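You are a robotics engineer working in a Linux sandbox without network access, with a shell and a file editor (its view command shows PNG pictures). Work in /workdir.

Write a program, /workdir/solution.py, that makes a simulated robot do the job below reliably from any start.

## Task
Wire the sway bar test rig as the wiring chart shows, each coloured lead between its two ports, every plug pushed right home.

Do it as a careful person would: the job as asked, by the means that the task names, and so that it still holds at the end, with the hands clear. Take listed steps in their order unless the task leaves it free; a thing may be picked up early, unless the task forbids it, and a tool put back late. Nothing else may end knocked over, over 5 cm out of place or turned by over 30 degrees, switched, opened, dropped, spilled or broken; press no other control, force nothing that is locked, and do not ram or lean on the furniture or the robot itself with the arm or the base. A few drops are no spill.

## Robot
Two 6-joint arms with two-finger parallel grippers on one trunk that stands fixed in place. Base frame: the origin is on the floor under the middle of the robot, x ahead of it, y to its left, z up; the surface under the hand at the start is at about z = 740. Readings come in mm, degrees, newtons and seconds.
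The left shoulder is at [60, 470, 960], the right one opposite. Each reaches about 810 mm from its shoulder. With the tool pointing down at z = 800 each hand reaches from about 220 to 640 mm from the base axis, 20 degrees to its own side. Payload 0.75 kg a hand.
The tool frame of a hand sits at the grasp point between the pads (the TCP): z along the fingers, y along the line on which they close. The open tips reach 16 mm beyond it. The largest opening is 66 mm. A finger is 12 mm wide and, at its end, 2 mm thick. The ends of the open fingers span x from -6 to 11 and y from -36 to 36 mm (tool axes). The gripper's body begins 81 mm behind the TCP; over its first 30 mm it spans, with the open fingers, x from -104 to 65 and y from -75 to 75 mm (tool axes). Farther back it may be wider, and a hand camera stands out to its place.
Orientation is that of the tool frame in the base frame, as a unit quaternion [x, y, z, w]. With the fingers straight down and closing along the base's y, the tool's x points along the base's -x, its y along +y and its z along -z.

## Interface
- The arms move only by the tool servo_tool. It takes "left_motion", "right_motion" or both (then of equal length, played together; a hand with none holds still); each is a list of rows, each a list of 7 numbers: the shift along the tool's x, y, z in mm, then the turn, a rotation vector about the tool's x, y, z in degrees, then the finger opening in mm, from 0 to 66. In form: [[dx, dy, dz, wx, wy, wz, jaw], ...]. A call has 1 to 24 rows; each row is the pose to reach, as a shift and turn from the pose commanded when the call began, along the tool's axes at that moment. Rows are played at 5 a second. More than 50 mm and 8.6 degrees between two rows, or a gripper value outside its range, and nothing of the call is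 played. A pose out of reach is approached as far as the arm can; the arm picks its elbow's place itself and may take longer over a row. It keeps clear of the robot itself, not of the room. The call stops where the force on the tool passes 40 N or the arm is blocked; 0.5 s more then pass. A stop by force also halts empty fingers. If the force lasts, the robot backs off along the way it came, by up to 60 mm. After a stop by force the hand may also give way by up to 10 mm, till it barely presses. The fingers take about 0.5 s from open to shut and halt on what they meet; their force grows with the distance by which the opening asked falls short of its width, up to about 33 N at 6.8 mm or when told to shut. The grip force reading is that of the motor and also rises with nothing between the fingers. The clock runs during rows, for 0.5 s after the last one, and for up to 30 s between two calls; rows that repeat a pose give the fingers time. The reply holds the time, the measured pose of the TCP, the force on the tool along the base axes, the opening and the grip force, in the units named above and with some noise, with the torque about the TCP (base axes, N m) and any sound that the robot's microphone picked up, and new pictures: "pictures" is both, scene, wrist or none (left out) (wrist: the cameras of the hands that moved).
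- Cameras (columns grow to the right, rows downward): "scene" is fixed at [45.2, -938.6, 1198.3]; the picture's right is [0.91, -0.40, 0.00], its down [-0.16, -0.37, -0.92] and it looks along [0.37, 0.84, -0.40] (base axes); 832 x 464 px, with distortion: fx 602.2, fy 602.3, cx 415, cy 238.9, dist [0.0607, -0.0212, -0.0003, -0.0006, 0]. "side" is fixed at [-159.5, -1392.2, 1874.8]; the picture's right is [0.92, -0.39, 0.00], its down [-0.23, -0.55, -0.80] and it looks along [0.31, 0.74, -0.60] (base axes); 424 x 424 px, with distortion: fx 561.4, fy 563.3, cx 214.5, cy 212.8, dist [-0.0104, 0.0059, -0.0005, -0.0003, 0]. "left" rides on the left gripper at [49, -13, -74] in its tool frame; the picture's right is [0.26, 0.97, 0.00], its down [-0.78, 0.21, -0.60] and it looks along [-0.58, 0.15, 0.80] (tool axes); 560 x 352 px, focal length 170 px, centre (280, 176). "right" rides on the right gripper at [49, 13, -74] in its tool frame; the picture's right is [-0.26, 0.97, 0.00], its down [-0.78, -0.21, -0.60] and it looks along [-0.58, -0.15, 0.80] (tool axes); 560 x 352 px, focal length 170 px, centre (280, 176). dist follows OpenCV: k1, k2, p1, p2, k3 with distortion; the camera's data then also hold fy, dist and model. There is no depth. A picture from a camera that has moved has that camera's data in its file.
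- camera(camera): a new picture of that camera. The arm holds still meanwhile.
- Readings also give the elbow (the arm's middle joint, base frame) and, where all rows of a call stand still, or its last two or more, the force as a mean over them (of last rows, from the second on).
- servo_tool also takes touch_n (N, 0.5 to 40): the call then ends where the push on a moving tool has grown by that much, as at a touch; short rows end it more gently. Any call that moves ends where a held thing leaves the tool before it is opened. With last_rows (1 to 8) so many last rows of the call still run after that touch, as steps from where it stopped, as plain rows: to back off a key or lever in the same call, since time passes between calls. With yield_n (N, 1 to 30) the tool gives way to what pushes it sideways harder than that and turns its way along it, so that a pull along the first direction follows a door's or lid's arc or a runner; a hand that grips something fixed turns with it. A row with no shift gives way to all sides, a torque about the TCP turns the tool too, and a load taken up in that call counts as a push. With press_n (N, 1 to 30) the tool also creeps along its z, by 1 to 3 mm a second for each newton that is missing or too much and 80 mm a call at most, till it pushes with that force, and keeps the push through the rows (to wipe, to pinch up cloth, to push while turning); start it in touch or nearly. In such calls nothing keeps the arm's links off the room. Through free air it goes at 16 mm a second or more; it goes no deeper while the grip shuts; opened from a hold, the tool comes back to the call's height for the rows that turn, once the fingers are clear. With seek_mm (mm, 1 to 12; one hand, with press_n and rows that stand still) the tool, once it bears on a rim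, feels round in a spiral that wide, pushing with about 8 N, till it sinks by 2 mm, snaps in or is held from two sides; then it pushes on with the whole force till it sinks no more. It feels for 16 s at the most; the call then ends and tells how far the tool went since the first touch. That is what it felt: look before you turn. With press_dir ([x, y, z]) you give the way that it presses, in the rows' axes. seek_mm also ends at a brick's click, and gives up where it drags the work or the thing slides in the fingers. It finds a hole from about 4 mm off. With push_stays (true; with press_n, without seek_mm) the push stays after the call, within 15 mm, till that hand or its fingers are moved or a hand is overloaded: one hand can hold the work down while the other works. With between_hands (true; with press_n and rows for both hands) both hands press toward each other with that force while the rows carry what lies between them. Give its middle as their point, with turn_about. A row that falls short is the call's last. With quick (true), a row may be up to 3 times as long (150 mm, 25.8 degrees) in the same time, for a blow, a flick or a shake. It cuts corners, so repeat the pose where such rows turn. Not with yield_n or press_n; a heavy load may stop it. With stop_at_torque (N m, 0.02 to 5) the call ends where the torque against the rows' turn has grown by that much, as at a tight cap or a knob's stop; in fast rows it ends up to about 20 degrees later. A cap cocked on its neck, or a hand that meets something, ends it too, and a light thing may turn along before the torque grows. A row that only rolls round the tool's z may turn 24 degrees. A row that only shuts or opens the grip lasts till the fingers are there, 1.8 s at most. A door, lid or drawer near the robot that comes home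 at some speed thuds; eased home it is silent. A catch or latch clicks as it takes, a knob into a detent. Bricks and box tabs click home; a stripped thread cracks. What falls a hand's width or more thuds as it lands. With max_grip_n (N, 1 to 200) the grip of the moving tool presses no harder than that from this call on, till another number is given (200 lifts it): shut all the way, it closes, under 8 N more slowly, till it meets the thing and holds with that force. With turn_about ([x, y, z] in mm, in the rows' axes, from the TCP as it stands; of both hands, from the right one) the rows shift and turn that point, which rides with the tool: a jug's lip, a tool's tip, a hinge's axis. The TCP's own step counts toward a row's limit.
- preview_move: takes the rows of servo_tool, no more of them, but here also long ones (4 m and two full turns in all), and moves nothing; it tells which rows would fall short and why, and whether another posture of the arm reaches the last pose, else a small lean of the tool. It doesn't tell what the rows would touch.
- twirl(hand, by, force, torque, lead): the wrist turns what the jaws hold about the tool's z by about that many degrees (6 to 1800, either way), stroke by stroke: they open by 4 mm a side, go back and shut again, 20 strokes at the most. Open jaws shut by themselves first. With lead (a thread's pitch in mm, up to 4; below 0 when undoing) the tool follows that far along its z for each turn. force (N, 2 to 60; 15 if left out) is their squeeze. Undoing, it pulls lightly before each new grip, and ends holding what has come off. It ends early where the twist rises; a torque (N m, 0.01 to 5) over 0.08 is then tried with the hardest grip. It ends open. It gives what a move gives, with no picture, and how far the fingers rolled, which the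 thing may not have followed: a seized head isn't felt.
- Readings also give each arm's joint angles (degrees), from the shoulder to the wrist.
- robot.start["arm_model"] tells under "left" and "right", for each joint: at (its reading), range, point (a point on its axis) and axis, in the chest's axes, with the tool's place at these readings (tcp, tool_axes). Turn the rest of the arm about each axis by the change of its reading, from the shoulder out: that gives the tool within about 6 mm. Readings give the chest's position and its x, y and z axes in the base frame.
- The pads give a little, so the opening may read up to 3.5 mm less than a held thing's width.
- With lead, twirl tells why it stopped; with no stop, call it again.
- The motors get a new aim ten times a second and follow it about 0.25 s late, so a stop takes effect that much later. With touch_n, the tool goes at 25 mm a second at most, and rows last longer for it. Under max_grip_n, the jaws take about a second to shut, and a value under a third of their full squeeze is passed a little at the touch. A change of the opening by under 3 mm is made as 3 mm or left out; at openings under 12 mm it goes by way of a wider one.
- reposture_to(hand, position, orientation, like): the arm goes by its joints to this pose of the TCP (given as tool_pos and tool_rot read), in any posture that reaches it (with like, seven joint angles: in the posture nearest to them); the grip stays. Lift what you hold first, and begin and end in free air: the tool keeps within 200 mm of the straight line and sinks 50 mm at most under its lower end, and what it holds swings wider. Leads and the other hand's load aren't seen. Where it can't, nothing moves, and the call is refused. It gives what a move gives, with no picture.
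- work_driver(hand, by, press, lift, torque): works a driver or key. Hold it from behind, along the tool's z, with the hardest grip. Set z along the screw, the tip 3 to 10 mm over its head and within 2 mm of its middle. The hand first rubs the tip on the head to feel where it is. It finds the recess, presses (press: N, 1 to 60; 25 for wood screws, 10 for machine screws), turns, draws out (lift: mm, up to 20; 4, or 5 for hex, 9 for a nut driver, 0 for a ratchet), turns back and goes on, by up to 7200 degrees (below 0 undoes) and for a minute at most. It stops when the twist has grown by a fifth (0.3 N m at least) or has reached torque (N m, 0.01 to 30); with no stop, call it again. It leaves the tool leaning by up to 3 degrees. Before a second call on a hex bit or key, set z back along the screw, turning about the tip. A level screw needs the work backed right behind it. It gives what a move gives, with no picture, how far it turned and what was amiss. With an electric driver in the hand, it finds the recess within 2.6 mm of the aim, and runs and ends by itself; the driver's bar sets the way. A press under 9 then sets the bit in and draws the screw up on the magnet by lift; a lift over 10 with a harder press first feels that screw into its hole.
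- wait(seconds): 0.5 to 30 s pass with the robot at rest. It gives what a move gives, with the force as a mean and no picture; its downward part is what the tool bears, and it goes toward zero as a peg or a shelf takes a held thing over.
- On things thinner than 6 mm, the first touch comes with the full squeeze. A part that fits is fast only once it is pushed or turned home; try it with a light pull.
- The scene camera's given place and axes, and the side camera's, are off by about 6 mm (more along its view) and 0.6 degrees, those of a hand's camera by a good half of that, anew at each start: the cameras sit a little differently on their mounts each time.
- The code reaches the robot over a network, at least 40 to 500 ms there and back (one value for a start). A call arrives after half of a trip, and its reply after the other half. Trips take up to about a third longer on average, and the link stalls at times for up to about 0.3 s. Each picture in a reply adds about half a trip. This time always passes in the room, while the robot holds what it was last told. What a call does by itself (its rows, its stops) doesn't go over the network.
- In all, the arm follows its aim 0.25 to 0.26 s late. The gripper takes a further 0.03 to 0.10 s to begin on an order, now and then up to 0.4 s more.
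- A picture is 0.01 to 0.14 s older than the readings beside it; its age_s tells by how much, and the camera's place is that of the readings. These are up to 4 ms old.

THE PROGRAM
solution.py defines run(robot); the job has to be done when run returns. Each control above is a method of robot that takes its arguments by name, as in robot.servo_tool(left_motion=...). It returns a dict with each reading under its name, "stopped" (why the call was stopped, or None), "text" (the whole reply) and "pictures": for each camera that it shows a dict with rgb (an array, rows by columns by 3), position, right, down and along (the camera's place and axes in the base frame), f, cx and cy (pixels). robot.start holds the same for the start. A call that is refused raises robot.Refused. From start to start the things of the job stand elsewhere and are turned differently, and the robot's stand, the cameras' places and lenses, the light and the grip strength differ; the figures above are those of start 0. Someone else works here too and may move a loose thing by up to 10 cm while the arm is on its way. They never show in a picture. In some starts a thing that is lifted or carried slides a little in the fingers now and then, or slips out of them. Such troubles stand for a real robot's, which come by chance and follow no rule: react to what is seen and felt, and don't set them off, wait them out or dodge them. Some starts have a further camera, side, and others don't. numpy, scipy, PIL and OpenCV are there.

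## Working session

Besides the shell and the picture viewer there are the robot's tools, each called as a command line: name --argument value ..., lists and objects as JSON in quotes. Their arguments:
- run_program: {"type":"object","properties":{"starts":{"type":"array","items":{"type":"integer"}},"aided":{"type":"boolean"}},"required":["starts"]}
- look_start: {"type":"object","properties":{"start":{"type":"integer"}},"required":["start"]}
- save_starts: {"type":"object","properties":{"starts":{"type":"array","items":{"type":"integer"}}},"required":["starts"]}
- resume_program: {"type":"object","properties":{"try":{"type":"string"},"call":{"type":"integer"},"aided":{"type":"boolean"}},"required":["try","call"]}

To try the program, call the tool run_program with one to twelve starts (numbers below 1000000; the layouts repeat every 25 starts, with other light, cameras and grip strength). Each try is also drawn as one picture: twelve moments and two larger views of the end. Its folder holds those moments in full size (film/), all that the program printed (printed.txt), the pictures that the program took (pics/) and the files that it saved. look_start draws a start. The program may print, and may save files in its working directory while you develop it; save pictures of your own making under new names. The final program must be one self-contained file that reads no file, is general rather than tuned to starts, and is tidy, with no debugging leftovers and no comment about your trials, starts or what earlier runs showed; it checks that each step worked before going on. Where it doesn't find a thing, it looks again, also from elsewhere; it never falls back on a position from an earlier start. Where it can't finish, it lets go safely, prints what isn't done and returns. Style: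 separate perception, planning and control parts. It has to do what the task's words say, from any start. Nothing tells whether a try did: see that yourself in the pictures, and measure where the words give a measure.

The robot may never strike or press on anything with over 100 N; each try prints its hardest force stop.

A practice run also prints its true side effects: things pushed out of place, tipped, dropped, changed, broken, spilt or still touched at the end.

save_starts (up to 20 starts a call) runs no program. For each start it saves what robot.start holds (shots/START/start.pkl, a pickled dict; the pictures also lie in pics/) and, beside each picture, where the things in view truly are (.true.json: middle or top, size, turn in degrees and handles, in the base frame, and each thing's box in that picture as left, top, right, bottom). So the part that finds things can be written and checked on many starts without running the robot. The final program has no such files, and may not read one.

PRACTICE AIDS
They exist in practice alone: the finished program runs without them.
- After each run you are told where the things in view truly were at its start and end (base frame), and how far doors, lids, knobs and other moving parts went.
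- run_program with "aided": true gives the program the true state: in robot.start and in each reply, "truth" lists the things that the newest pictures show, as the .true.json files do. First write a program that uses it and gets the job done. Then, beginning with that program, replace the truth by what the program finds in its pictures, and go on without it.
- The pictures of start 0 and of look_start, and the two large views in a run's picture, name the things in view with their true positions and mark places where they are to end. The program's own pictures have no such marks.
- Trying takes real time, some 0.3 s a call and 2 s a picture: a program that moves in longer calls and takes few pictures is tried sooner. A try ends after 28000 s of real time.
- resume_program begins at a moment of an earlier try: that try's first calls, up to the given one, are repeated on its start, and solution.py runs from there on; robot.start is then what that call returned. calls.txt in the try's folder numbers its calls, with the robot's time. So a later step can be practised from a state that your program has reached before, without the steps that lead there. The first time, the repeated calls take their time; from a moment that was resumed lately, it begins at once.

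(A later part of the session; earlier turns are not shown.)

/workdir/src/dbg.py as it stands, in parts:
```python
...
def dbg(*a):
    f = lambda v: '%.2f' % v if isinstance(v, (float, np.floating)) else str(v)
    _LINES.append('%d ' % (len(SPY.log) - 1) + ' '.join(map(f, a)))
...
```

run_program --starts '[0,4,7,9]'

```text
start 0: the program ran to its end; ended at 1034 s after 765 calls; force stops 0; side effects: none; picture: runs/012_start0/film.png
truly, at the start (base frame, mm): red test lead middle [307.0, 10.0, 743.0]; red plug middle [414.0, 90.0, 747.0], turned -65.0 degrees; red plug middle [437.0, 38.0, 747.0], turned -65.0 degrees; yellow test lead middle [324.0, 208.0, 743.0]; yellow plug middle [450.0, 249.0, 747.0], turned -84.0 degrees; yellow plug middle [456.0, 193.0, 747.0], turned -84.0 degrees; black test lead middle [353.0, -103.0, 744.0]; black plug middle [489.0, -122.0, 747.0], turned -109.0 degrees; black plug middle [460.0, -171.0, 747.0], turned -108.0 degrees; white test lead middle [291.0, -89.0, 744.0]; white plug middle [405.0, -30.0, 747.0], turned -72.0 degrees; white plug middle [426.0, -79.0, 747.0], turned -83.0 degrees; blue test lead middle [406.0, -517.0, 743.0]; blue plug middle [511.0, -435.0, 747.0], turned -64.0 degrees; blue plug middle [535.0, -486.0, 747.0], turned -64.0 degrees; green test lead middle [364.0, -349.0, 743.0]
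truly, at the end (base frame, mm): red test lead middle [380.0, 106.0, 753.0]; red plug middle [527.0, 75.0, 776.0], turned -90.0 degrees; red plug middle [399.0, 247.0, 748.0], turned -37.0 degrees; yellow test lead middle [388.0, 150.0, 749.0]; yellow plug middle [528.0, 155.0, 776.0], turned -90.0 degrees; yellow plug middle [484.0, 195.0, 747.0], turned -47.0 degrees; black test lead middle [401.0, -151.0, 749.0]; black plug middle [528.0, -185.0, 776.0], turned -90.0 degrees; black plug middle [506.0, -198.0, 747.0], turned -96.0 degrees; white test lead middle [369.0, -27.0, 750.0]; white plug middle [524.0, 30.0, 776.0], turned -90.0 degrees; white plug middle [458.0, -110.0, 747.0], turned -87.0 degrees; blue test lead middle [410.0, -341.0, 758.0]; blue plug middle [527.0, -400.0, 776.0], turned -90.0 degrees; blue plug middle [523.0, -275.0, 776.0], turned -91.0 degrees; green test lead middle [426.0, -208.0, 758.0]
home [1, 2, 5, 7, 10, 11] filled [3, 9]
calls 766 clock 1034.0 real 1228 setbacks 5

start 4: the program ran to its end; ended at 1306 s after 798 calls; force stops 2, the hardest at 42 N; side effects: none; picture: runs/012_start4/film.png
truly, at the start (base frame, mm): red test lead middle [287.0, 100.0, 743.0]; red plug middle [424.0, 114.0, 747.0], turned -94.0 degrees; red plug middle [409.0, 71.0, 747.0], turned -89.0 degrees; yellow test lead middle [282.0, 197.0, 743.0]; yellow plug middle [408.0, 238.0, 747.0], turned -84.0 degrees; yellow plug middle [414.0, 182.0, 747.0], turned -84.0 degrees; black test lead middle [347.0, -104.0, 743.0]; black plug middle [477.0, -132.0, 747.0], turned -114.0 degrees; black plug middle [454.0, -183.0, 747.0], turned -114.0 degrees; white test lead middle [296.0, 22.0, 743.0]; white plug middle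 [426.0, -4.0, 747.0], turned -112.0 degrees; white plug middle [405.0, -52.0, 747.0], turned -116.0 degrees; blue test lead middle [318.0, -409.0, 743.0]; blue plug middle [449.0, -388.0, 747.0], turned -93.0 degrees; blue plug middle [446.0, -444.0, 747.0], turned -93.0 degrees; green test lead middle [305.0, -286.0, 743.0]
truly, at the end (base frame, mm): red test lead middle [354.0, 121.0, 750.0]; red plug middle [395.0, 255.0, 747.0], turned -64.0 degrees; red plug middle [528.0, 75.0, 776.0], turned -90.0 degrees; yellow test lead middle [388.0, 155.0, 750.0]; yellow plug middle [527.0, 155.0, 776.0], turned -90.0 degrees; yellow plug middle [493.0, 173.0, 747.0], turned -60.0 degrees; black test lead middle [376.0, -168.0, 750.0]; black plug middle [473.0, -130.0, 747.0], turned -102.0 degrees; black plug middle [527.0, -185.0, 776.0], turned -90.0 degrees; white test lead middle [385.0, 21.0, 750.0]; white plug middle [527.0, 30.0, 776.0], turned -90.0 degrees; white plug middle [496.0, 6.0, 747.0], turned -76.0 degrees; blue test lead middle [413.0, -334.0, 758.0]; blue plug middle [527.0, -400.0, 776.0], turned -90.0 degrees; blue plug middle [527.0, -275.0, 776.0], turned -90.0 degrees; green test lead middle [443.0, -207.0, 768.0]
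home [1, 2, 3, 5, 7, 9, 10, 11] filled []
calls 799 clock 1305.8 real 1629 setbacks 10

start 7: the program ran to its end; ended at 1023 s after 804 calls; force stops 1, the hardest at 40 N; side effects: none; picture: runs/012_start7/film.png
truly, at the start (base frame, mm): red test lead middle [364.0, 108.0, 743.0]; red plug middle [495.0, 131.0, 747.0], turned -92.0 degrees; red plug middle [493.0, 75.0, 747.0], turned -92.0 degrees; yellow test lead middle [369.0, 245.0, 743.0]; yellow plug middle [496.0, 284.0, 747.0], turned -85.0 degrees; yellow plug middle [501.0, 229.0, 747.0], turned -85.0 degrees; black test lead middle [319.0, -170.0, 758.0]; black plug middle [449.0, -164.0, 747.0], turned -175.0 degrees; black plug middle [438.0, -221.0, 747.0], turned -63.0 degrees; white test lead middle [329.0, -106.0, 743.0]; white plug middle [443.0, -41.0, 747.0], turned -74.0 degrees; white plug middle [462.0, -94.0, 747.0], turned -76.0 degrees; blue test lead middle [351.0, -456.0, 743.0]; blue plug middle [467.0, -393.0, 747.0], turned -74.0 degrees; blue plug middle [483.0, -447.0, 747.0], turned -74.0 degrees; green test lead middle [373.0, -343.0, 743.0]
truly, at the end (base frame, mm): red test lead middle [397.0, 133.0, 756.0]; red plug middle [521.0, 200.0, 775.0], turned -90.0 degrees; red plug middle [527.0, 75.0, 776.0], turned -90.0 degrees; yellow test lead middle [369.0, 245.0, 743.0]; yellow plug middle [496.0, 284.0, 747.0], turned -85.0 degrees; yellow plug middle [501.0, 229.0, 747.0], turned -85.0 degrees; black test lead middle [456.0, -50.0, 767.0]; black plug middle [528.0, -185.0, 776.0], turned -85.0 degrees; black plug middle [527.0, -15.0, 776.0], turned 87.0 degrees; white test lead middle [443.0, -102.0, 759.0]; white plug middle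 [527.0, -230.0, 776.0], turned -90.0 degrees; white plug middle [527.0, 30.0, 776.0], turned -90.0 degrees; blue test lead middle [415.0, -339.0, 758.0]; blue plug middle [527.0, -400.0, 776.0], turned -90.0 degrees; blue plug middle [528.0, -275.0, 776.0], turned -90.0 degrees; green test lead middle [426.0, -207.0, 758.0]
home [2, 3, 4, 5, 7, 8, 9, 10, 11] filled [0]
calls 805 clock 1023.5 real 1452 setbacks 8

start 9: the program ran to its end; ended at 989 s after 788 calls; force stops 0; side effects: none; picture: runs/012_start9/film.png
truly, at the start (base frame, mm): red test lead middle [376.0, 113.0, 743.0]; red plug middle [505.0, 83.0, 747.0], turned -115.0 degrees; red plug middle [481.0, 32.0, 747.0], turned -117.0 degrees; yellow test lead middle [320.0, 209.0, 743.0]; yellow plug middle [461.0, 188.0, 747.0], turned -107.0 degrees; yellow plug middle [428.0, 168.0, 747.0], turned -92.0 degrees; black test lead middle [371.0, -179.0, 743.0]; black plug middle [501.0, -153.0, 747.0], turned -91.0 degrees; black plug middle [500.0, -209.0, 747.0], turned -91.0 degrees; white test lead middle [372.0, -19.0, 743.0]; white plug middle [505.0, -26.0, 747.0], turned -105.0 degrees; white plug middle [490.0, -80.0, 747.0], turned -106.0 degrees; blue test lead middle [336.0, -452.0, 744.0]; blue plug middle [463.0, -411.0, 747.0], turned -83.0 degrees; blue plug middle [467.0, -467.0, 747.0], turned -87.0 degrees; green test lead middle [329.0, -372.0, 743.0]
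truly, at the end (base frame, mm): red test lead middle [387.0, 77.0, 750.0]; red plug middle [528.0, 75.0, 776.0], turned -90.0 degrees; red plug middle [439.0, 184.0, 748.0], turned -36.0 degrees; yellow test lead middle [284.0, 173.0, 743.0]; yellow plug middle [414.0, 198.0, 747.0], turned -85.0 degrees; yellow plug middle [397.0, 220.0, 747.0], turned -56.0 degrees; black test lead middle [421.0, -96.0, 758.0]; black plug middle [528.0, -185.0, 776.0], turned -90.0 degrees; black plug middle [527.0, -15.0, 776.0], turned -90.0 degrees; white test lead middle [417.0, -100.0, 757.0]; white plug middle [526.0, 30.0, 776.0], turned -90.0 degrees; white plug middle [527.0, -230.0, 776.0], turned -90.0 degrees; blue test lead middle [340.0, -414.0, 743.0]; blue plug middle [479.0, -395.0, 747.0], turned -90.0 degrees; blue plug middle [448.0, -395.0, 758.0], turned -61.0 degrees; green test lead middle [432.0, -209.0, 762.0]
home [2, 4, 5, 7, 8] filled [3, 10]
calls 789 clock 988.6 real 1355 setbacks 10
```

```bash
cd /workdir; cat > dev/show.py <<'EOF'
import sys,glob,re
for run in sys.argv[1:]:
    d=sorted(glob.glob(f'/workdir/runs/{run}'))[0]; print('==',run); out=[]; L=open(d+'/dbg.txt').read().split('\n')
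    for i,l in enumerate(L):
        l=re.sub(r'\[ +','[',re.sub(r' +',' ',l))
        w=l.split()
        if len(w)<2: continue
        if w[1]=='creep' and 'creep' in L[i+1]: continue
        if w[1]=='push' and 'push' in L[i+1]: continue
        if w[1] in('plug','down','gap','held','creep','push','seated') and out: out[-1]+=' | '+' '.join(w[1:])
        else: out.append(l)
    print('\n'.join(out))
EOF
python3 dev/show.py 012_start0 | cut -c1-520
```

```text
== 012_start0
15 rings [('l', 8), ('l', 9), ('l', 8), ('r', 10), ('r', 10), ('r', 10)] [543.1 -93.4 774.9] 0.87
44 rings [('l', 9), ('l', 10), ('l', 12), ('l', 7), ('l', 2), ('l', 5), ('l', 4), ('l', 5), ('l', 6), ('l', 10), ('r', 12), ('r', 12), ('r', 10), ('r', 3), ('r', 2), ('r', 5), ('r', 4), ('r', 4), ('r', 5), ('r', 9)] [541.7 -95.8 775.3] 0.66
44 rings [('l', 9), ('l', 10), ('l', 12), ('l', 7), ('l', 2), ('l', 5), ('l', 4), ('l', 5), ('l', 7), ('l', 10), ('r', 12), ('r', 12), ('r', 10), ('r', 6), ('r', 2), ('r', 5), ('r', 4), ('r', 4), ('r', 4), ('r', 9)] [541.8 -96.3 775.5] 0.67
68 survey [('yellow', array([449., 252.]), 7, 0.97), ('yellow', array([455., 197.]), 6, 0.97), ('red', array([414., 93.]), 24, 0.94), ('red', array([437., 42.]), 24, 0.93), ('green', array([480., -278.]), 18, 0.88), ('white', array([406., -28.]), 16, 0.87), ('green', array([499., -331.]), 17, 0.87), ('blue', array([516., -432.]), 25, 0.82), ('white', array([426., -77.]), 5, 0.8), ('blue', array([541., -482.]), 23, 0.8), ('black', array([460., -165.]), -19, 0.74), ('black', array([490., -117.]), -20, 0.72)]
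68 MOVE left yellow [448.6 251.9 747.5] 1 True 0.44 | plug [445.7 250.7 747.5] 6.31 moved [-3.3 -0.9 0. ] 0.94 grip [-7.4 -0. 10.8] 26 0.00 | down err [0.9 -1.4 -1. ] 0.60 | gap 12.90 | held [4.2 -0.5 -1.5] [0. -8.7 -0.4] tip [3.9 -0.6 2.7] 0.89 332.54 roll 0 | creep 1 [-2.2 -1. -0.3] | push 32 [8.4 0.7 1.7] | seated 1 8.05 [-8. 0.3 0. ] 0.97 376.63 | seated 1 7.98 [-8. 0.3 0. ] 0.96 375.88 | down err [0.4 -1.8 0.1] -0.27 | gap 12.90 | push 29 [13.2 0.8 1.3] SNAP | seated 1 12.10 [-3.9 0.3 0. ] 0.89 296.30
125 MOVE left red [414.1 92.7 747.5] 2 True 0.66 | plug [412.4 91.1 747.5] 25.59 moved [-1.8 -0.2 0. ] 0.95 grip [-7.4 0. 10.8] 26 0.00 | down err [-0.3 -1.4 0.4] -0.31 | gap 12.90 | held [3.3 -0.1 -2.3] [0. -5.3 -0.3] tip [3.1 -0.3 0.3] 0.89 325.15 roll 0 | creep 1 [-0.3 0.5 0.7] | push 26 [9.6 1.5 1.7]
152 STOP stopped in row 4 (left hand): the arm was blocked; the commanded pose is now the measured one [] | push 29 [9.5 0.5 1.8] | seated 2 9.40 [-6.6 0.6 0. ] 0.91 254.83 | seated 2 9.67 [-6.3 0.5 0. ] 0.92 250.11 | down err [-0.8 0.7 -0.7] 0.96 | gap 12.90 | push 26 [10.9 1.3 -0.1]
175 STOP stopped in row 3 (left hand): the arm was blocked; the commanded pose is now the measured one [] | push 29 [10.5 0.1 0. ] | seated 2 9.96 [-6. -0.1 0. ] 0.92 246.36 | seated 2 9.93 [-6.1 -0.1 0. ] 0.92 241.90 | down err [-2. 0.8 -0.6] 1.30 | gap 12.90 | push 26 [12.9 1.5 0.2] SNAP | seated 2 12.01 [-4. 0.6 0. ] 0.90 202.61
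203 MOVE right green [499.1 -330.5 747.5] 10 True 1.12 | plug [498.6 -330.9 747.5] 19.17 moved [-1.6 -0.3 0. ] 0.95 grip [-7.4 0. 10.8] 26 0.00 | down err [-1.6 2.3 -0.8] 1.32 | gap 12.90 | held [2.7 -0. -2.2] [-0. -5.8 0.2] tip [2.6 0.1 0.6] 0.90 288.19 roll 0 | creep 3 [1.3 0. -1.2] | push 32 [8.1 1. 2.8] | seated 10 7.97 [-8. 0.3 0. ] 0.98 378.35 | seated 10 8.19 [-7.8 0.2 0. ] 0.98 365.07 | down err [-0. -0.9 0.1] -0.09 | gap 12.90 | push 32 [13.3 0.8 1. ] | seated 10 12.52 [-3.5 0.7 0. ] 0.94 289.62 | seated 1
284 MOVE right blue [516.2 -432.1 747.5] 11 True 0.50 | plug [515.4 -432.5 747.5] 25.99 moved [-1.5 -0.3 0. ] 0.94 grip [-7.4 0. 10.8] 26 0.01 | down err [1.6 1.1 0.2] -0.71 | gap 12.90 | held [2. 0.1 0.5] [-0. -3.7 0.8] tip [2. 0.5 2.3] 0.87 285.35 roll 0 | creep 1 [-1.1 0.1 -0.2] | push 32 [6.5 0.7 2.7]
314 SETBACK the pin missed the socket
325 MOVE right blue [453.3 -314.9 747.5] 11 True 0.92 | plug [452.2 -315.7 747.5] 34.50 moved [-1.8 -0.1 0. ] 0.95 grip [-7.4 0. 10.8] 26 0.00 | down err [-1.6 0.1 -0.3] 0.79 | gap 12.90 | held [2.9 0.1 -1.3] [-0. -5.4 0.6] tip [2.8 0.4 1.3] 0.89 299.39 roll 0 | creep 1 [-0.4 0.2 0.9] | push 17 [3.5 0.3 2.8]
350 SETBACK the pin missed the socket
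361 MOVE right black [490.6 -118.9 747.5] 7 True 1.27
365 SETBACK the black plug has moved
365 MOVE right black [490.7 -118.3 747.5] 7 True 1.02 | plug [490.3 -117.5 747.5] -18.24 moved [-0.9 0.8 0. ] 0.78 grip [-7.4 0. 10.8] 26 0.00 | down err [-2.5 -0.9 1. ] -0.13 | gap 12.90 | held [3.4 -0.1 -0.5] [-0. -6.3 0. ] tip [3.2 -0. 2.6] 0.75 193.30 roll 0 | creep 5 [3.6 0.3 0.5] | push 32 [10.1 1.4 1.6] | seated 7 7.60 [-8.4 0.6 0. ] 0.70 365.77 | seated 7 7.86 [-8.1 0.6 0. ] 0.71 371.07 | down err [-2.6 -1.5 0.4] 0.50 | gap 12.90 | push 32 [13.5 1.5 0.4] SNAP | seated 7 14.88 [-1.1 0.5 0. ] 0.56 235.32
425 MOVE right white [405. -27.6 747.5] 8 True 1.51 | plug [404.2 -27.9 747.5] 14.15 moved [-1.5 0.4 0. ] 0.94 grip [-7.4 0. 10.8] 26 0.00 | down err [-5.1 -0.1 0.6] 1.21 | gap 12.90 | held [0.6 0. 2.5] [-0. -8.4 -0.1] tip [0.3 0. 6.6] 0.24 38.52 roll 0
436 SETBACK the plug has slid in the fingers
447 MOVE right blue [439.9 -317.6 747.5] 11 True 1.50 | plug [439.1 -317.9 747.5] 34.40 moved [-1.7 0. 0. ] 0.95 grip [-7.4 0. 10.8] 26 0.01 | down err [-0.2 0.3 -0.9] 0.88 | gap 12.90 | held [2.7 0.1 -0.9] [-0. -3.7 0.7] tip [2.7 0.4 0.9] 0.88 310.75 roll 0 | creep 5 [3.3 -0.2 0.4] | push 32 [8.1 0.8 2.2] | seated 11 7.96 [-8. 1.1 0. ] 0.99 377.10 | seated 11 7.97 [-8. 1. 0.] 0.99 356.20 | down err [-1.2 -1.1 -0.6] 0.94 | gap 12.90 | push 32 [12.1 0.5 2.1] | seated 11 11.89 [-4.1 0.6 0. ] 0.94 298.39 | seated 11 1
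551 MOVE left red [437.1 39.4 747.5] 0 True 1.64 | plug [436.6 39.3 747.5] 29.77 moved [-2.1 -0.6 0. ] 0.94 grip [-7.4 0. 10.8] 26 0.00 | down err [-3.4 1.5 0.4] 0.78 | gap 12.90 | held [4.3 -0.1 -3.9] [0. -6.7 0.1] tip [4.1 -0. -0.7] 0.89 308.74 roll 0
563 SETBACK the plug has slid in the fingers
574 MOVE right white [400.7 -267. 747.5] 3 True 2.13 | plug [400.2 -266.5 747.5] -45.97 moved [-0.6 0.3 0. ] 0.93 grip [-7.4 0. 10.8] 26 0.00 | down err [-0.7 1.8 0.2] 0.06 | gap 12.90 | held [-0.8 0.2 1.2] [-0. -7. 0.2] tip [-1. 0.3 4.6] 0.67 187.62 roll 22 | creep 1 [-2.2 -1.1 -3. ] | push 20 [9. 1.3 0.1]
600 STOP stopped in row 3 (right hand): the arm was blocked; the commanded pose is now the measured one [] | push 23 [8.6 -0. 0.5] | seated 3 4.63 [-11.4 -0.6 0. ] 0.84 192.14 | seated 3 3.92 [-12.1 -0.5 0. ] 0.85 194.87 | down err [-0.4 0.3 -0.6] 0.74 | gap 12.90 | push 23 [6.4 1. -0.5]
623 STOP stopped in row 4 (left hand): the arm was blocked; the commanded pose is now the measured one [] | push 26 [6.1 0.1 -0.2] | seated 3 4.40 [-11.6 0.3 0. ] 0.81 189.35 | seated 3 3.77 [-12.2 0.2 0. ] 0.83 219.47 | down err [8.1 6.3 8.6] -10.88 | gap 11.70 | push 23 [5.3 3.2 -1.3]
645 STOP stopped in row 4 (left hand): the arm was blocked; the commanded pose is now the measured one [] | push 26 [4.9 2.6 -1.2] | seated 3 4.27 [-11.7 0.5 0. ] 0.81 204.11 | seated 3 4.04 [-12. 0.5 0. ] 0.84 211.85 | down err [7. 6.4 7.8] -9.70 | gap 12.10 | push 23 [5.8 1.6 -1.8]
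667 STOP stopped in row 4 (left hand): the arm was blocked; the commanded pose is now the measured one [] | push 26 [5.5 0.7 -1.7] | seated 3 4.04 [-12. -0.1 0. ] 0.83 206.97
673 MOVE right green [472.6 -280.2 747.5] 5 True 1.32 | plug [472.4 -280.5 747.5] 8.71 moved [-1.5 -0.4 0. ] 0.95 grip [-7.4 0. 10.8] 26 0.00 | down err [-0.3 0.7 -0. ] 0.12 | gap 12.90 | held [2.2 0.1 -1.1] [-0. -4.8 0.5] tip [2.1 0.4 1.2] 0.89 260.42 roll 0 | creep 1 [-1.1 1.5 -0.5] | push 26 [9.1 1.1 2.2]
701 STOP stopped in row 3 (right hand): the arm was blocked; the commanded pose is now the measured one [] | push 29 [9.1 -0.4 2.4] | seated 5 9.76 [-6.2 -0.8 0. ] 0.92 236.79 | seated 5 9.64 [-6.4 -0.8 0. ] 0.93 233.43 | down err [2.6 -3.3 5.1] -5.68 | gap 12.90 | push 23 [14.5 1. 0.3] SNAP | seated 5 13.84 [-2.2 -0.6 0. ] 0.92 155.94
728 MOVE right blue [539.3 -482.2 747.5] 9 True 1.28 | plug [538.7 -481.8 747.5] 0.47 moved [-1.5 -0.3 0. ] 0.92 grip [-7.4 0. 10.8] 26 0.03 | down err [-0.1 3.5 0.6] -0.49 | gap 12.90 | held [1.5 0. 0.2] [-0. -4.3 0.7] tip [1.4 0.4 2.3] 0.87 253.09 roll 0 | creep 5 [3.6 0.4 0.1] | push 32 [9.2 0.8 2. ] | seated 9 9.76 [-6.2 0.5 0. ] 0.96 334.65
```

View /workdir/runs/012_start0/film.png

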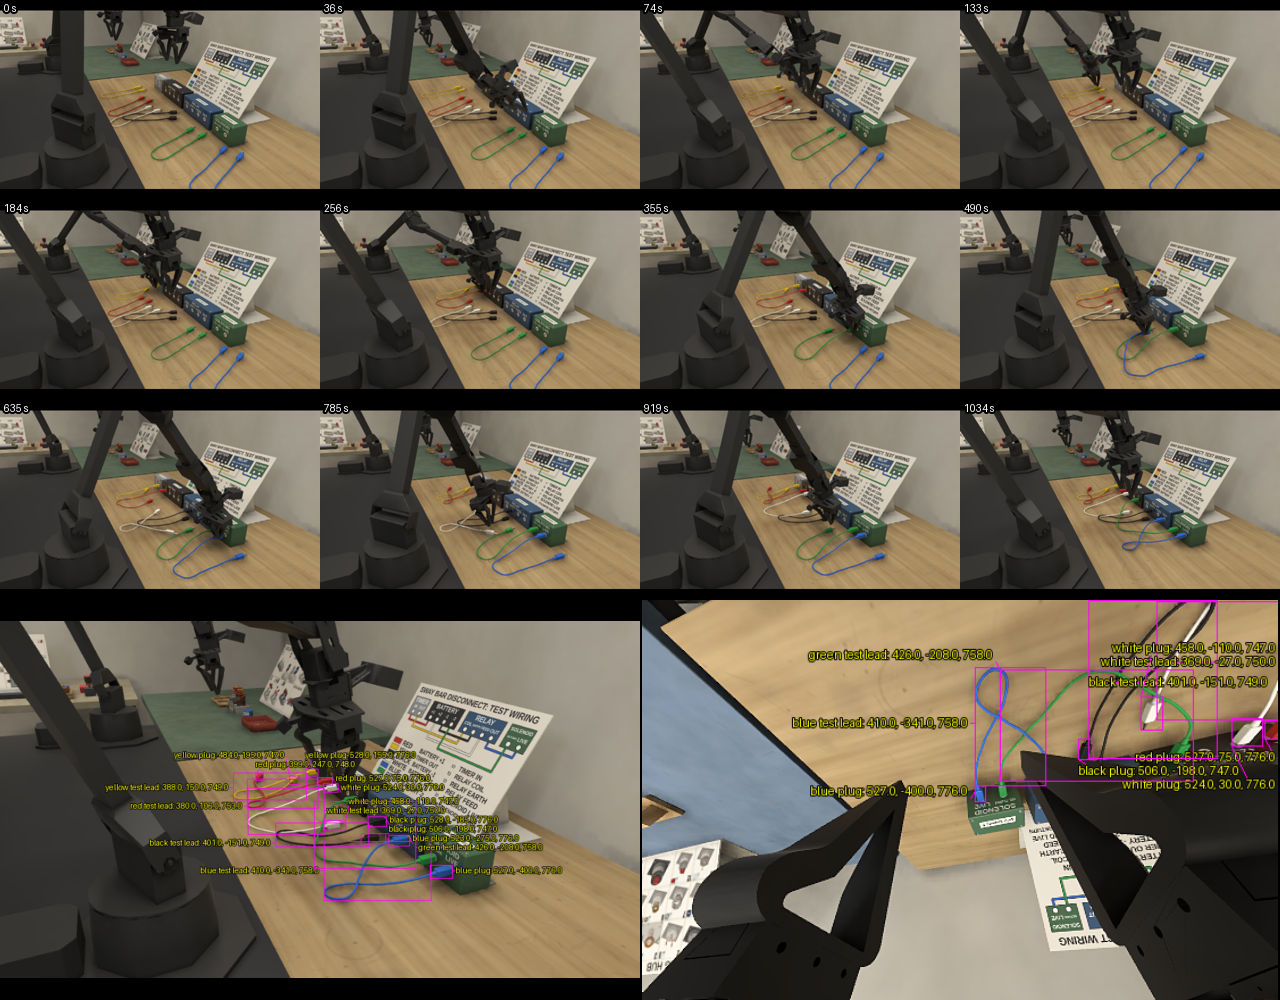

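```bash
cd /workdir; for s in 4 7 9; do python3 dev/show.py 012_start$s | grep -v "rings\|survey" | sed -e 's/plug \[[^]]*\] [-0-9.]* moved/mv/; s/grip \[-7.4 -*0. 10.8\] 26//; s/down err \[[^]]*\]/dz/g; s/; the commanded pose is now the measured one//; s/stopped in row . //; s/gap 1[23].[0-9]0 | //g; s/seated \([0-9]*\) \([-0-9.]*\) \[[^]]*\] \([-0-9.]*\) [0-9.]*/S\1:\2(\3)/g' | cut -c1-380; done
```

```text
== 012_start4
68 MOVE left yellow [410. 232. 747.5] 1 True 0.69 | mv [-3.1 -0.2 0. ] 0.92  0.00 | dz -0.06 | held [2. -0.1 -0.2] [0. -5.4 -0.3] tip [1.9 -0.3 2.5] 0.87 277.81 roll 0 | creep 3 [1.4 -0.5 0.7] | push 32 [7.9 -0.9 2. ] | S1:7.77(0.97) | S1:7.78(0.97) | dz 1.13 | push 17 [11.1 -0.2 1.1] SNAP | S1:9.81(0.85)
122 MOVE left red [409.2 66. 747.5] 2 True 0.55 | mv [-1.5 0.1 0. ] 0.94  0.00 | dz 0.14 | held [1.7 0. -0.7] [0. -3.8 -0.4] tip [1.7 -0.2 1.2] 0.88 272.75 roll 0 | creep 3 [1.6 -0.2 0.8] | push 26 [8.9 -0.5 1.3]
150 STOP (left hand): the arm was blocked [] | push 29 [10. -0.1 1.8] | S2:9.88(0.91) | S2:9.90(0.91) | dz 0.22 | push 23 [13.4 -0.6 -0.1] SNAP | S2:13.08(0.90)
177 MOVE left red [424. 108.3 747.5] 0 True 0.11 | mv [-1.2 -0.2 0. ] 0.94  0.04 | dz 0.72 | held [3.8 0. -1.4] [0. -5.9 -0.1] tip [3.6 -0. 1.5] 0.88 288.11 roll 0 | creep 3 [0.9 -0.6 0.2] | push 32 [6.2 -0.7 2.1]
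208 SETBACK the pin missed the socket
219 MOVE right blue [444. -394.9 747.5] 11 True 1.15 | mv [-1.1 -0. 0. ] 0.96 grip [-5.7 0. 10.1] 26 0.01 | dz 0.43 | held [2.4 0.4 -1.3] [-0. -2.9 0.7] tip [2.3 0.7 0.1] 0.92 354.35 roll 0 | creep 1 [-0.9 -0.1 -0.3] | push 32 [8.1 -0.1 2.7] | S11:8.70(0.98) | S11:8.58(0.97) | dz 1.07 | push 32 [12.7 0.4 1.3] | S11:13.09(0.94) | S11:13.01(0.95) | dz 0.44 | push 17 [13.8 0.4 0.3
297 MOVE right green [432.7 -277.3 747.5] 10 True 0.45 | mv [-1. -0. 0.] 0.95  0.00 | dz 0.50 | held [3.4 0.1 -3.3] [-0. -7.2 -0.1] tip [3.2 0. 0.2] 0.90 345.33 roll 0 | creep 5 [3. -0.2 -0.8] | push 32 [12.6 -0.3 2.3] | S10:12.20(0.94) | S10:12.46(0.93) | dz -0.18 | push 11 [12.7 0.3 -0. ] SNAP | S10:12.96(0.94)
350 MOVE right green [426.5 -333. 747.5] 5 True 0.13 | mv [-1.3 0.1 0. ] 0.94  0.09 | dz -0.22 | held [4. 0.1 -3.2] [-0. -4.1 0.7] tip [3.9 0.4 -1.2] 0.90 335.51 roll 0
363 SETBACK the plug has slid in the fingers
374 MOVE right blue [441.5 -450.9 747.5] 9 True 0.22 | mv [-0.7 -0. 0. ] 0.96 grip [-5.7 0. 10.1] 26 0.01 | dz 0.05 | held [1.9 0.5 -1.9] [-0. -1. 1.2] tip [1.9 1. -1.4] 0.92 346.93 roll 0 | creep 5 [3.1 -0.4 0.3] | push 29 [13.5 -0.4 1.7] SNAP | S9:13.83(0.94)
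409 MOVE right green [421.5 -144.6 747.5] 5 True 0.71 | mv [-0.3 0.4 0. ] 0.95  0.00 | dz 0.60 | held [1.9 0.2 -0.4] [-0. -2.5 1.2] tip [1.8 0.8 0.8] 0.88 308.02 roll 0 | creep 1 [-1. -0. -0.4] | push 26 [7.9 -0.9 1.7]
436 STOP (right hand): the arm was blocked [] | push 29 [7.7 -0.3 1.3] | S5:7.88(0.94) | S5:7.98(0.94) | dz 12.71 | push 5 [22.6 -6.2 8.6] | S5:7.68(0.95) | S5:7.37(0.95) | dz 2.97 | push 26 [12.2 -0.8 2.3]
473 STOP (right hand): the arm was blocked [] | push 29 [12. -0.1 2. ] | S5:10.06(0.92) | S5:10.06(0.92) | dz 1.30 | push 26 [14.6 -0.6 0.7] SNAP | S5:13.95(0.91)
501 MOVE left white [403.3 -58.4 747.5] 3 True 1.00 | mv [-0.4 0. 0. ] 0.91  0.00 | dz 0.44 | held [-1.8 -0.1 2.4] [0. -6.2 -0.2] tip [-1.9 -0.2 5.4] 0.74 193.55 roll -8 | creep 1 [-1.5 -0.9 -0.6] | push 17 [3.2 -0.5 0.5]
527 SETBACK the pin missed the socket
538 MOVE right black [450.8 -188.8 747.5] 7 True 1.22 | mv [5.6 1.5 0. ] 0.50 grip [-1.4 -0. 10.8] 26 0.42 | dz -0.08 | held [-2.1 -0.6 -5.5] [-0. 3.1 -0.2] tip [-2.1 -0.7 -7.1] 0.82 396.33 roll 0
550 SETBACK the plug has slid in the fingers
561 MOVE left white [412.8 -26.5 747.5] 3 True 1.41 | mv [-0.7 -0.3 0. ] 0.91  0.00 | dz 0.30 | held [-2.4 0. 3.6] [-0. -6.6 0.1] tip [-2.6 0.1 6.8] 0.67 112.31 roll -8 | creep 1 [-3. -3.4 -0.3] | push 17 [2.9 -0.6 1.2]
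587 SETBACK the pin missed the socket
598 MOVE right black [420.1 -158.7 747.5] 7 True 1.57 | mv [-1.8 0.3 0. ] 0.85  0.00 | dz 1.77 | gap 14.30
611 SETBACK the black plug was not gripped well
611 MOVE left white [402.9 -17.2 747.5] 3 True 2.02 | mv [-1.1 -0.1 0. ] 0.91  0.00 | dz 0.12 | held [-1.9 -0.1 3.2] [0. -6.6 0. ] tip [-2.1 -0.1 6.4] 0.75 176.03 roll -8 | creep 1 [-1.4 -0.9 0.2] | push 17 [3.7 -0.2 1.6]
637 SETBACK the pin missed the socket
648 MOVE right black [424.4 -153.3 747.5] 7 True 2.15 | mv [-3.1 0.6 0. ] 0.84  0.00 | dz 2.91 | held [4.7 0. -5. ] [-0. -0.3 0.8] tip [4.7 0.4 -4.8] 0.78 354.02 roll 0
660 SETBACK the plug has slid in the fingers
671 MOVE left white [403.5 -9. 747.5] 3 True 2.46 | mv [-2. -0.1 0. ] 0.90  0.00 | dz 0.41 | held [-0.4 -0.1 2.3] [-0. -7.4 0.2] tip [-0.7 -0. 6. ] 0.54 169.52 roll -8 | creep 3 [0.5 -0.8 0.3] | push 23 [5.7 -0.5 1.6]
699 STOP (left hand): the arm was blocked [] | push 26 [6. 0.3 2.3]
701 STOP (left hand): the force on the tool passed its limit at 41 N (the readings are from after the stop) []
701 SETBACK the arm was stopped on its way
702 STOP (left hand): the force on the tool passed its limit at 42 N (the readings are from after the stop) []
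702 SETBACK2 the arm was stopped on its way
705 MOVE left white [434. 13.9 747.5] 3 True 2.51 | mv [-1.8 -0.2 0. ] 0.93  0.00 | dz 0.11 | held [-0.9 -0.3 2.6] [0. -6.8 -0. ] tip [-1.1 -0.3 5.9] 0.74 172.80 roll -8 | creep 5 [3.7 -0.6 -1. ] | push 17 [11.7 -0.8 -0.3] SNAP | S3:6.29(0.71)
738 MOVE right black [420.6 -143.2 747.5] 7 True 2.67 | mv [-2.6 0. 0. ] 0.83  0.00 | dz -0.06 | held [3.5 0. -3.6] [-0. -3.3 0.5] tip [3.4 0.2 -1.9] 0.79 290.00 roll 0 | creep 1 [-0.3 0.9 0.2] | push 32 [8.1 -1. 3.4] | S7:10.58(0.58) | S7:10.63(0.58) | dz 0.80 | push 32 [17.2 -0.8 2.2] SNAP | S7:17.68(0.77)
== 012_start7
68 MOVE left red [493. 71.9 747.8] 2 True 0.60 | mv [-2.7 0.3 0. ] 0.94  0.00 | dz -0.13 | held [1.2 -0. 0.6] [0. -5.5 -0.2] tip [1.1 -0.1 3.2] 0.88 276.20 roll 0 | creep 1 [-2.3 -3.1 -1.4] | push 17 [-2.3 -4. -1.4]
93 SETBACK the pin missed the socket
104 MOVE left red [414.3 37.2 747.8] 2 True 1.04 | mv [-1.2 -0. 0. ] 0.95  0.00 | dz 1.48 | held [0.5 -0.1 0.8] [0. -2.1 -0.8] tip [0.5 -0.5 1.8] 0.88 307.31 roll 0 | creep 1 [-1.6 -1.5 -0.4] | push 26 [9.6 -0.8 0.6]
131 STOP (left hand): the arm was blocked [] | push 29 [12.6 0.3 1.2] SNAP | S2:12.00(0.90)
137 MOVE right green [503.7 -329.3 747.8] 10 True 1.42 | mv [-1.6 0.2 0. ] 0.94  0.00 | dz 0.32 | held [1.2 0.1 1.7] [-0. -6.3 0.6] tip [1. 0.4 4.8] 0.88 259.28 roll 0 | creep 1 [-3.7 1.9 -1.8] | push 17 [-3.4 2.3 -1.6]
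163 SETBACK the pin missed the socket
174 MOVE right blue [465.2 -397. 747.8] 11 True 0.76 | mv [-0.8 0.3 0. ] 0.96 grip [-5.7 0. 10.1] 26 0.01 | dz -0.46 | held [2.9 0.3 -0.9] [-0. -2.2 1.1] tip [2.9 0.9 0.1] 0.90 353.41 roll 0 | creep 5 [4.7 -0.4 0.5] | push 32 [8.9 -0.1 1.8] | S11:10.15(0.95) | S11:10.29(0.95) | dz 1.04 | push 32 [12.7 0.4 0.5] | S11:12.39(0.94) | S11:12.47(0.93) | dz 0.14 | push 17 [13.3 0.6 0.
253 MOVE right green [435.7 -255.6 747.8] 10 True 1.03 | mv [-1.5 0.4 0. ] 0.95  0.00 | dz 2.77 | held [0.5 -0.1 1.4] [-0. -4.4 0.8] tip [0.4 0.3 3.6] 0.90 286.57 roll 0 | creep 5 [4.3 -0.4 0.8] | push 32 [9.3 -0.1 2.2] | S10:8.79(0.97) | S10:8.55(0.98) | dz 0.36 | push 29 [12.4 0.4 1.5] SNAP | S10:12.60(0.94)
312 MOVE right blue [480.8 -451. 747.8] 9 True 0.94 | mv [-1.2 -0. 0. ] 0.93  0.01 | dz -0.09 | held [1.6 0.2 -0.8] [-0. -3.1 1. ] tip [1.6 0.7 0.8] 0.83 270.04 roll 0 | creep 1 [-0.6 -0.2 0.1] | push 32 [7.1 -0.3 3.1] | S9:7.55(0.99) | S9:7.62(0.99) | dz 0.34 | push 23 [14.5 -0.3 2.5] SNAP | S9:14.14(0.94)
367 MOVE right black [448.2 -167.4 747.8] 7 True 1.12 | mv [-0.1 0.4 0. ] 0.84  0.00 | dz 0.12 | held [2. -0.1 0.2] [0. -8.2 -0.4] tip [1.7 -0.3 4.1] 0.81 134.63 roll 0 | creep 3 [1.7 0.1 0. ] | push 32 [9.8 -0.4 2.8] | S7:11.86(0.71) | S7:10.15(0.69) | dz 0.77 | push 29 [17.2 -0.4 2.2] SNAP | S7:18.16(0.84)
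425 MOVE right white [442.4 -44.8 747.8] 8 True 0.99 | mv [-1.8 0.3 0. ] 0.94  0.00 | dz -0.35 | held [-2.7 -0.1 4.6] [0. -10.4 -0.8] tip [-3.2 -0.5 9.6] 0.74 142.37 roll 0
436 SETBACK the plug has slid in the fingers
447 MOVE right black [488.2 -257.1 747.8] 4 True 1.03 | mv [11. -0.8 0. ] 0.69 grip [-13.4 0. 10.8] 26 0.27 | dz 0.67 | held [1.1 0.2 -0.9] [0.1 7.7 1.5] tip [0.8 0.9 -4.7] 0.70 258.80 roll 8 | creep 3 [1.3 1.2 0.5] | push 17 [1.5 1.7 2. ]
473 SETBACK the pin missed the socket
484 MOVE right black [418.4 5.4 747.8] 4 True 1.58 | mv [-0.3 0.2 0. ] 0.84  0.00 | dz -0.25 | held [2.6 0. -1.4] [-0. -4.2 0.3] tip [2.5 0.2 0.7] 0.76 196.88 roll 8 | creep 5 [3.5 -0.2 -0.7] | push 23 [15.3 -0.6 0. ] SNAP | S4:16.46(0.68)
517 MOVE right white [396.6 -268.6 747.8] 8 True 1.70 | mv [-0.5 -0. 0. ] 0.93  0.00 | dz 0.61 | held [-1.5 -0.2 4.3] [0. -9. -0.5] tip [-1.9 -0.4 8.6] 0.58 137.60 roll 0 | creep 1 [-0.4 -0.4 -0.4] | push 32 [7.2 -0.3 4.1] | S8:4.76(0.99) | S8:4.75(0.99) | dz -0.00 | push 23 [12.3 -0.1 2.2] SNAP | S8:10.01(0.91)
572 MOVE right green [468. -278.4 747.8] 5 True 1.09 | mv [-0.9 0.1 0. ] 0.94  0.00 | dz 2.85 | gap 14.40
584 SETBACK the green plug was not gripped well
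584 MOVE right white [457.5 -99.6 747.8] 3 True 1.42 | mv [-6.1 0.9 0. ] 0.82  0.00 | dz -0.10 | held [4. 0.2 1.4] [0. 1.4 0.4] tip [4. 0.4 0.8] 0.94 202.07 roll 22 | creep 1 [-6.5 2. -3. ] | push 5 [-6.2 2.1 -6.1]
605 SETBACK the pin missed the socket
616 MOVE right green [469.3 -278.2 747.8] 5 True 1.47 | mv [-0.9 0.2 0. ] 0.95 grip [-7.4 0. 10.8] 20 0.22 | dz 3.21 | gap 14.00
626 STOP (right hand): the force on the tool passed its limit at 40 N (the readings are from after the stop) []
626 SETBACK the arm was stopped on its way
639 MOVE right green [438.5 -236.9 747.8] 5 True 1.54 | mv [-0.9 0.3 0. ] 0.95  0.00 | dz 0.21 | held [1.3 0.1 -1.1] [-0. -1.8 1.2] tip [1.3 0.7 -0.3] 0.89 290.68 roll 0 | creep 1 [-1.5 1.5 0.2] | push 26 [13.3 -0.6 1.9] SNAP | S5:13.63(0.91)
671 MOVE left white [397.1 44.8 747.8] 3 True 1.77 | mv [3. 1.3 0. ] 0.92  0.00 | dz 0.58 | held [-2.8 0.5 7. ] [-0. -3.2 0.7] tip [-2.8 0.8 8.6] 0.67 167.98 roll -8
683 SETBACK the plug has slid in the fingers
694 MOVE left white [383.9 53.8 747.8] 3 True 2.00 | mv [1.2 -0.3 0. ] 0.92  0.00 | dz 0.46 | held [1.1 -0.1 0. ] [-0. -9.2 0.9] tip [0.7 0.4 4.5] 0.82 282.87 roll -8 | creep 5 [3.3 -1. 0.2] | push 23 [8.3 -0.9 2.4]
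722 STOP (left hand): the arm was blocked [] | push 26 [8.4 0.1 2.1] | S3:5.34(0.86) | S3:5.53(0.86) | dz 0.21 | push 23 [10. -0.6 0.7]
744 STOP (left hand): the arm was blocked [] | push 26 [10.1 0.5 0.8] | S3:9.74(0.80) | S3:10.07(0.79) | dz -0.72 | push 17 [11.4 -1.2 0.1] SNAP | S3:11.77(0.78)
769 MOVE left red [494.3 126.7 747.8] 0 True 4.12 | mv [-1. 0.1 0. ] 0.95  0.00 | dz -0.16 | held [0.7 -0. 0.1] [0. -6.5 -0.2] tip [0.5 -0.1 3.2] 0.88 284.11 roll 0 | creep 1 [-0.9 -0.1 -0.4] | push 32 [7. -0.5 2.5] | S0:7.37(0.99)
== 012_start9
68 MOVE left yellow [421.9 166.7 746.5] 1 True 0.68 | mv [-2.9 -0.2 0. ] 0.91  0.00 | dz 0.67 | held [0.2 0. 3.3] [0. -7. -0.2] tip [-0. -0.1 6.7] 0.80 266.30 roll 0 | creep 1 [-4.5 -2.9 -1.5] | push 17 [-4.3 -3.5 -2.2]
93 SETBACK the pin missed the socket
104 MOVE left yellow [397.8 223.5 746.5] 1 True 1.10 | mv [-1.1 0.1 0. ] 0.93  0.00 | dz 1.01 | held [-0. -0.1 1.6] [0. -4.5 -0.6] tip [-0.1 -0.4 3.8] 0.87 292.69 roll 0 | creep 1 [-1.8 -0.4 -0.2] | push 17 [4. 0.8 1.9]
129 SETBACK the pin missed the socket
140 MOVE right green [418.2 -286.1 746.5] 10 True 1.21 | mv [-0.8 0.1 0. ] 0.97 grip [-5.7 0. 10.1] 26 0.00 | dz 0.17 | held [0.5 0.3 -0.4] [-0. -2.1 0.8] tip [0.5 0.8 0.6] 0.89 356.98 roll 0 | creep 1 [-2.8 0.2 -0.4] | push 32 [6.8 -1.3 3.8]
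171 SETBACK the pin missed the socket
182 MOVE right blue [451.7 -415.5 746.5] 11 True 0.54 | mv [-0.6 -0.4 0. ] 0.97 grip [-5.7 0. 10.1] 26 0.00 | dz -0.08 | held [2.2 0.3 -0.6] [-0. -1.6 1. ] tip [2.2 0.8 0.2] 0.92 354.24 roll 0 | creep 1 [-2.7 -0.7 -0.7] | push 17 [3. -0.5 2.3]
207 SETBACK the pin missed the socket
209 SETBACK2 no room to lay a plug down
212 MOVE right blue [454.7 -469.6 746.5] 11 True 0.61 | mv [-0.1 -0.4 0. ] 0.97 grip [-5.7 0. 10.1] 26 0.00 | dz 0.35 | held [-0.7 1.1 2.1] [-0. -2.7 1.7] tip [-0.7 1.9 3.4] 0.78 352.23 roll 0 | creep 1 [-1.8 -0.1 -0.3] | push 17 [3.9 -0.9 2.5]
237 SETBACK the pin missed the socket
239 SETBACK2 no room to lay a plug down
242 MOVE right blue [449.5 -400.9 746.5] 11 True 1.11
246 SETBACK the blue plug has moved
246 MOVE left red [500.9 80.2 746.5] 2 True 1.68 | mv [-1.7 -0. 0. ] 0.94  0.00 | dz 0.55 | held [1.9 -0.1 0.5] [0. -5.4 -0.9] tip [1.7 -0.6 3.1] 0.88 296.97 roll 0 | creep 1 [-1.9 -0.4 0.1] | push 26 [7.8 0.2 1.3]
274 STOP (left hand): the arm was blocked [] | push 29 [7.8 0.3 2.1] | S2:8.29(0.93) | S2:8.02(0.93) | dz -0.74 | push 23 [13.2 0.8 -0.8] SNAP | S2:12.32(0.89)
301 MOVE left red [477.9 29.4 746.5] 0 True 1.18 | mv [-1.5 0.1 0. ] 0.94  0.00 | dz 0.82 | held [2.4 0.1 0.9] [0. -8.4 0. ] tip [2.1 0.1 5. ] 0.87 264.12 roll 0 | creep 1 [-2.7 -0.4 -0.2] | push 17 [3.7 0.8 1.7]
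326 SETBACK the pin missed the socket
337 MOVE left white [499.8 -29.5 746.5] 3 True 1.02 | mv [-2.1 -0.1 0. ] 0.92 grip [-9. 0. 10.9] 26 0.00 | dz 0.87 | held [0.2 0. 2.3] [0. -8.8 -0.4] tip [-0.2 -0.1 6.5] 0.65 106.01 roll 0 | creep 1 [-0.8 -0.5 -0.3] | push 23 [8. 0.3 1.1]
363 STOP (left hand): the arm was blocked [] | push 26 [8.2 0.3 2.2] | S3:3.53(0.91) | S3:3.60(0.89) | dz 6.99 | push 5 [18. 4.4 9.7] | S3:3.62(0.89) | S3:3.61(0.89) | dz -0.21 | push 23 [5.1 0.1 0. ]
399 STOP (left hand): the arm was blocked [] | push 26 [5. -0.2 0.8] | S3:3.96(0.86) | S3:3.86(0.84) | dz 2.98 | push 23 [6.1 -0.1 -0.9]
421 STOP (left hand): the arm was blocked [] | push 26 [6.7 -0. 0.3] | S3:3.93(0.77)
427 MOVE right black [493.8 -212.4 746.5] 4 True 1.67 | mv [2.9 -0.1 0. ] 0.85  0.00 | dz 0.80 | held [1.5 -0. -1.9] [-0. -1.2 1.2] tip [1.5 0.6 -1.3] 0.83 315.35 roll 8 | creep 5 [3.6 -0.1 0.5] | push 20 [11. -1.5 0.9]
455 STOP (right hand): the arm was blocked [] | push 23 [12.1 0.4 0.6] | S4:14.39(0.86) | S4:14.36(0.84) | dz 5.56 | push 20 [14.5 -1.1 0.7]
476 STOP (right hand): the arm was blocked [] | push 23 [15.1 0.4 0.5] | S4:14.98(0.85) | S4:15.60(0.86) | dz 4.38 | push 14 [16.5 -0.4 0.3] SNAP | S4:16.11(0.83)
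500 MOVE right white [483.2 -81.7 746.5] 8 True 0.21 | mv [-2.6 0. 0. ] 0.93  0.00 | dz 1.68 | held [2. 0.1 3.5] [-0. -7.1 0.2] tip [1.8 0.2 7. ] 0.59 173.20 roll 0 | creep 1 [-1.5 -0.1 -0.3] | push 17 [3. -1.4 2.5]
525 SETBACK the pin missed the socket
536 MOVE right white [424.9 -218.3 746.5] 8 True 0.64 | mv [-0.3 0.5 0. ] 0.94  0.00 | dz 0.19 | held [0.2 0. 0.5] [-0. -6.4 -0.1] tip [0. 0. 3.6] 0.65 254.44 roll 0 | creep 5 [3.4 0.1 -0.5] | push 32 [9.8 -1.8 3.2] | S8:7.12(0.98) | S8:6.82(0.98) | dz -0.50 | push 32 [10.6 -1.5 2.3] | S8:8.38(0.95) | S8:8.34(0.95) | dz -0.56 | push 14 [9.3 -0.8 0.3] SNAP | S8:9.99(0.92)
614 MOVE right black [470.5 -151. 746.5] 7 True 1.00 | mv [0.5 -0.6 0. ] 0.82  0.00 | dz 0.45 | held [-0.1 -0.2 -1.3] [0. -5.3 -0.3] tip [-0.3 -0.4 1.3] 0.82 318.87 roll 0 | creep 5 [4.6 -0. 0.2] | push 32 [9.8 -1.6 2.4] | S7:15.99(0.56) | S7:14.53(0.54) | dz -0.37 | push 29 [21.5 -1.2 1.8] SNAP | S7:17.97(0.51)
673 MOVE right green [451.3 -334.5 746.5] 5 True 1.57 | mv [-0.3 -0.8 0. ] 0.97 grip [-5.7 0. 10.1] 26 0.00 | dz -0.18 | held [0.5 0.5 -0.4] [-0. -0.8 1.1] tip [0.5 1.1 -0.1] 0.91 351.44 roll 0 | creep 1 [-0.6 0.7 0.1] | push 23 [8.2 -1.3 2.8]
699 STOP (right hand): the arm was blocked [] | push 26 [9.5 0.5 3.1] | S5:8.87(0.93) | S5:8.63(0.93) | dz -0.32 | push 26 [9.6 -1.6 0.4]
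722 STOP (right hand): the arm was blocked [] | push 29 [10. 0.6 0.6] | S5:10.11(0.93) | S5:10.17(0.93) | dz -2.05 | push 23 [13. -1.3 0.4] SNAP | S5:13.43(0.93)
749 MOVE right green [416.6 -266.3 746.5] 10 True 0.92 | mv [-0.5 0.6 0. ] 0.95  0.00 | dz 1.18 | held [-0.1 0. 0.8] [-0. -3. 0.8] tip [-0.2 0.4 2.3] 0.89 355.67 roll 0 | creep 5 [3.8 -0.6 0.1] | push 32 [8.3 -1.8 2.7] | S10:7.83(0.99)
```

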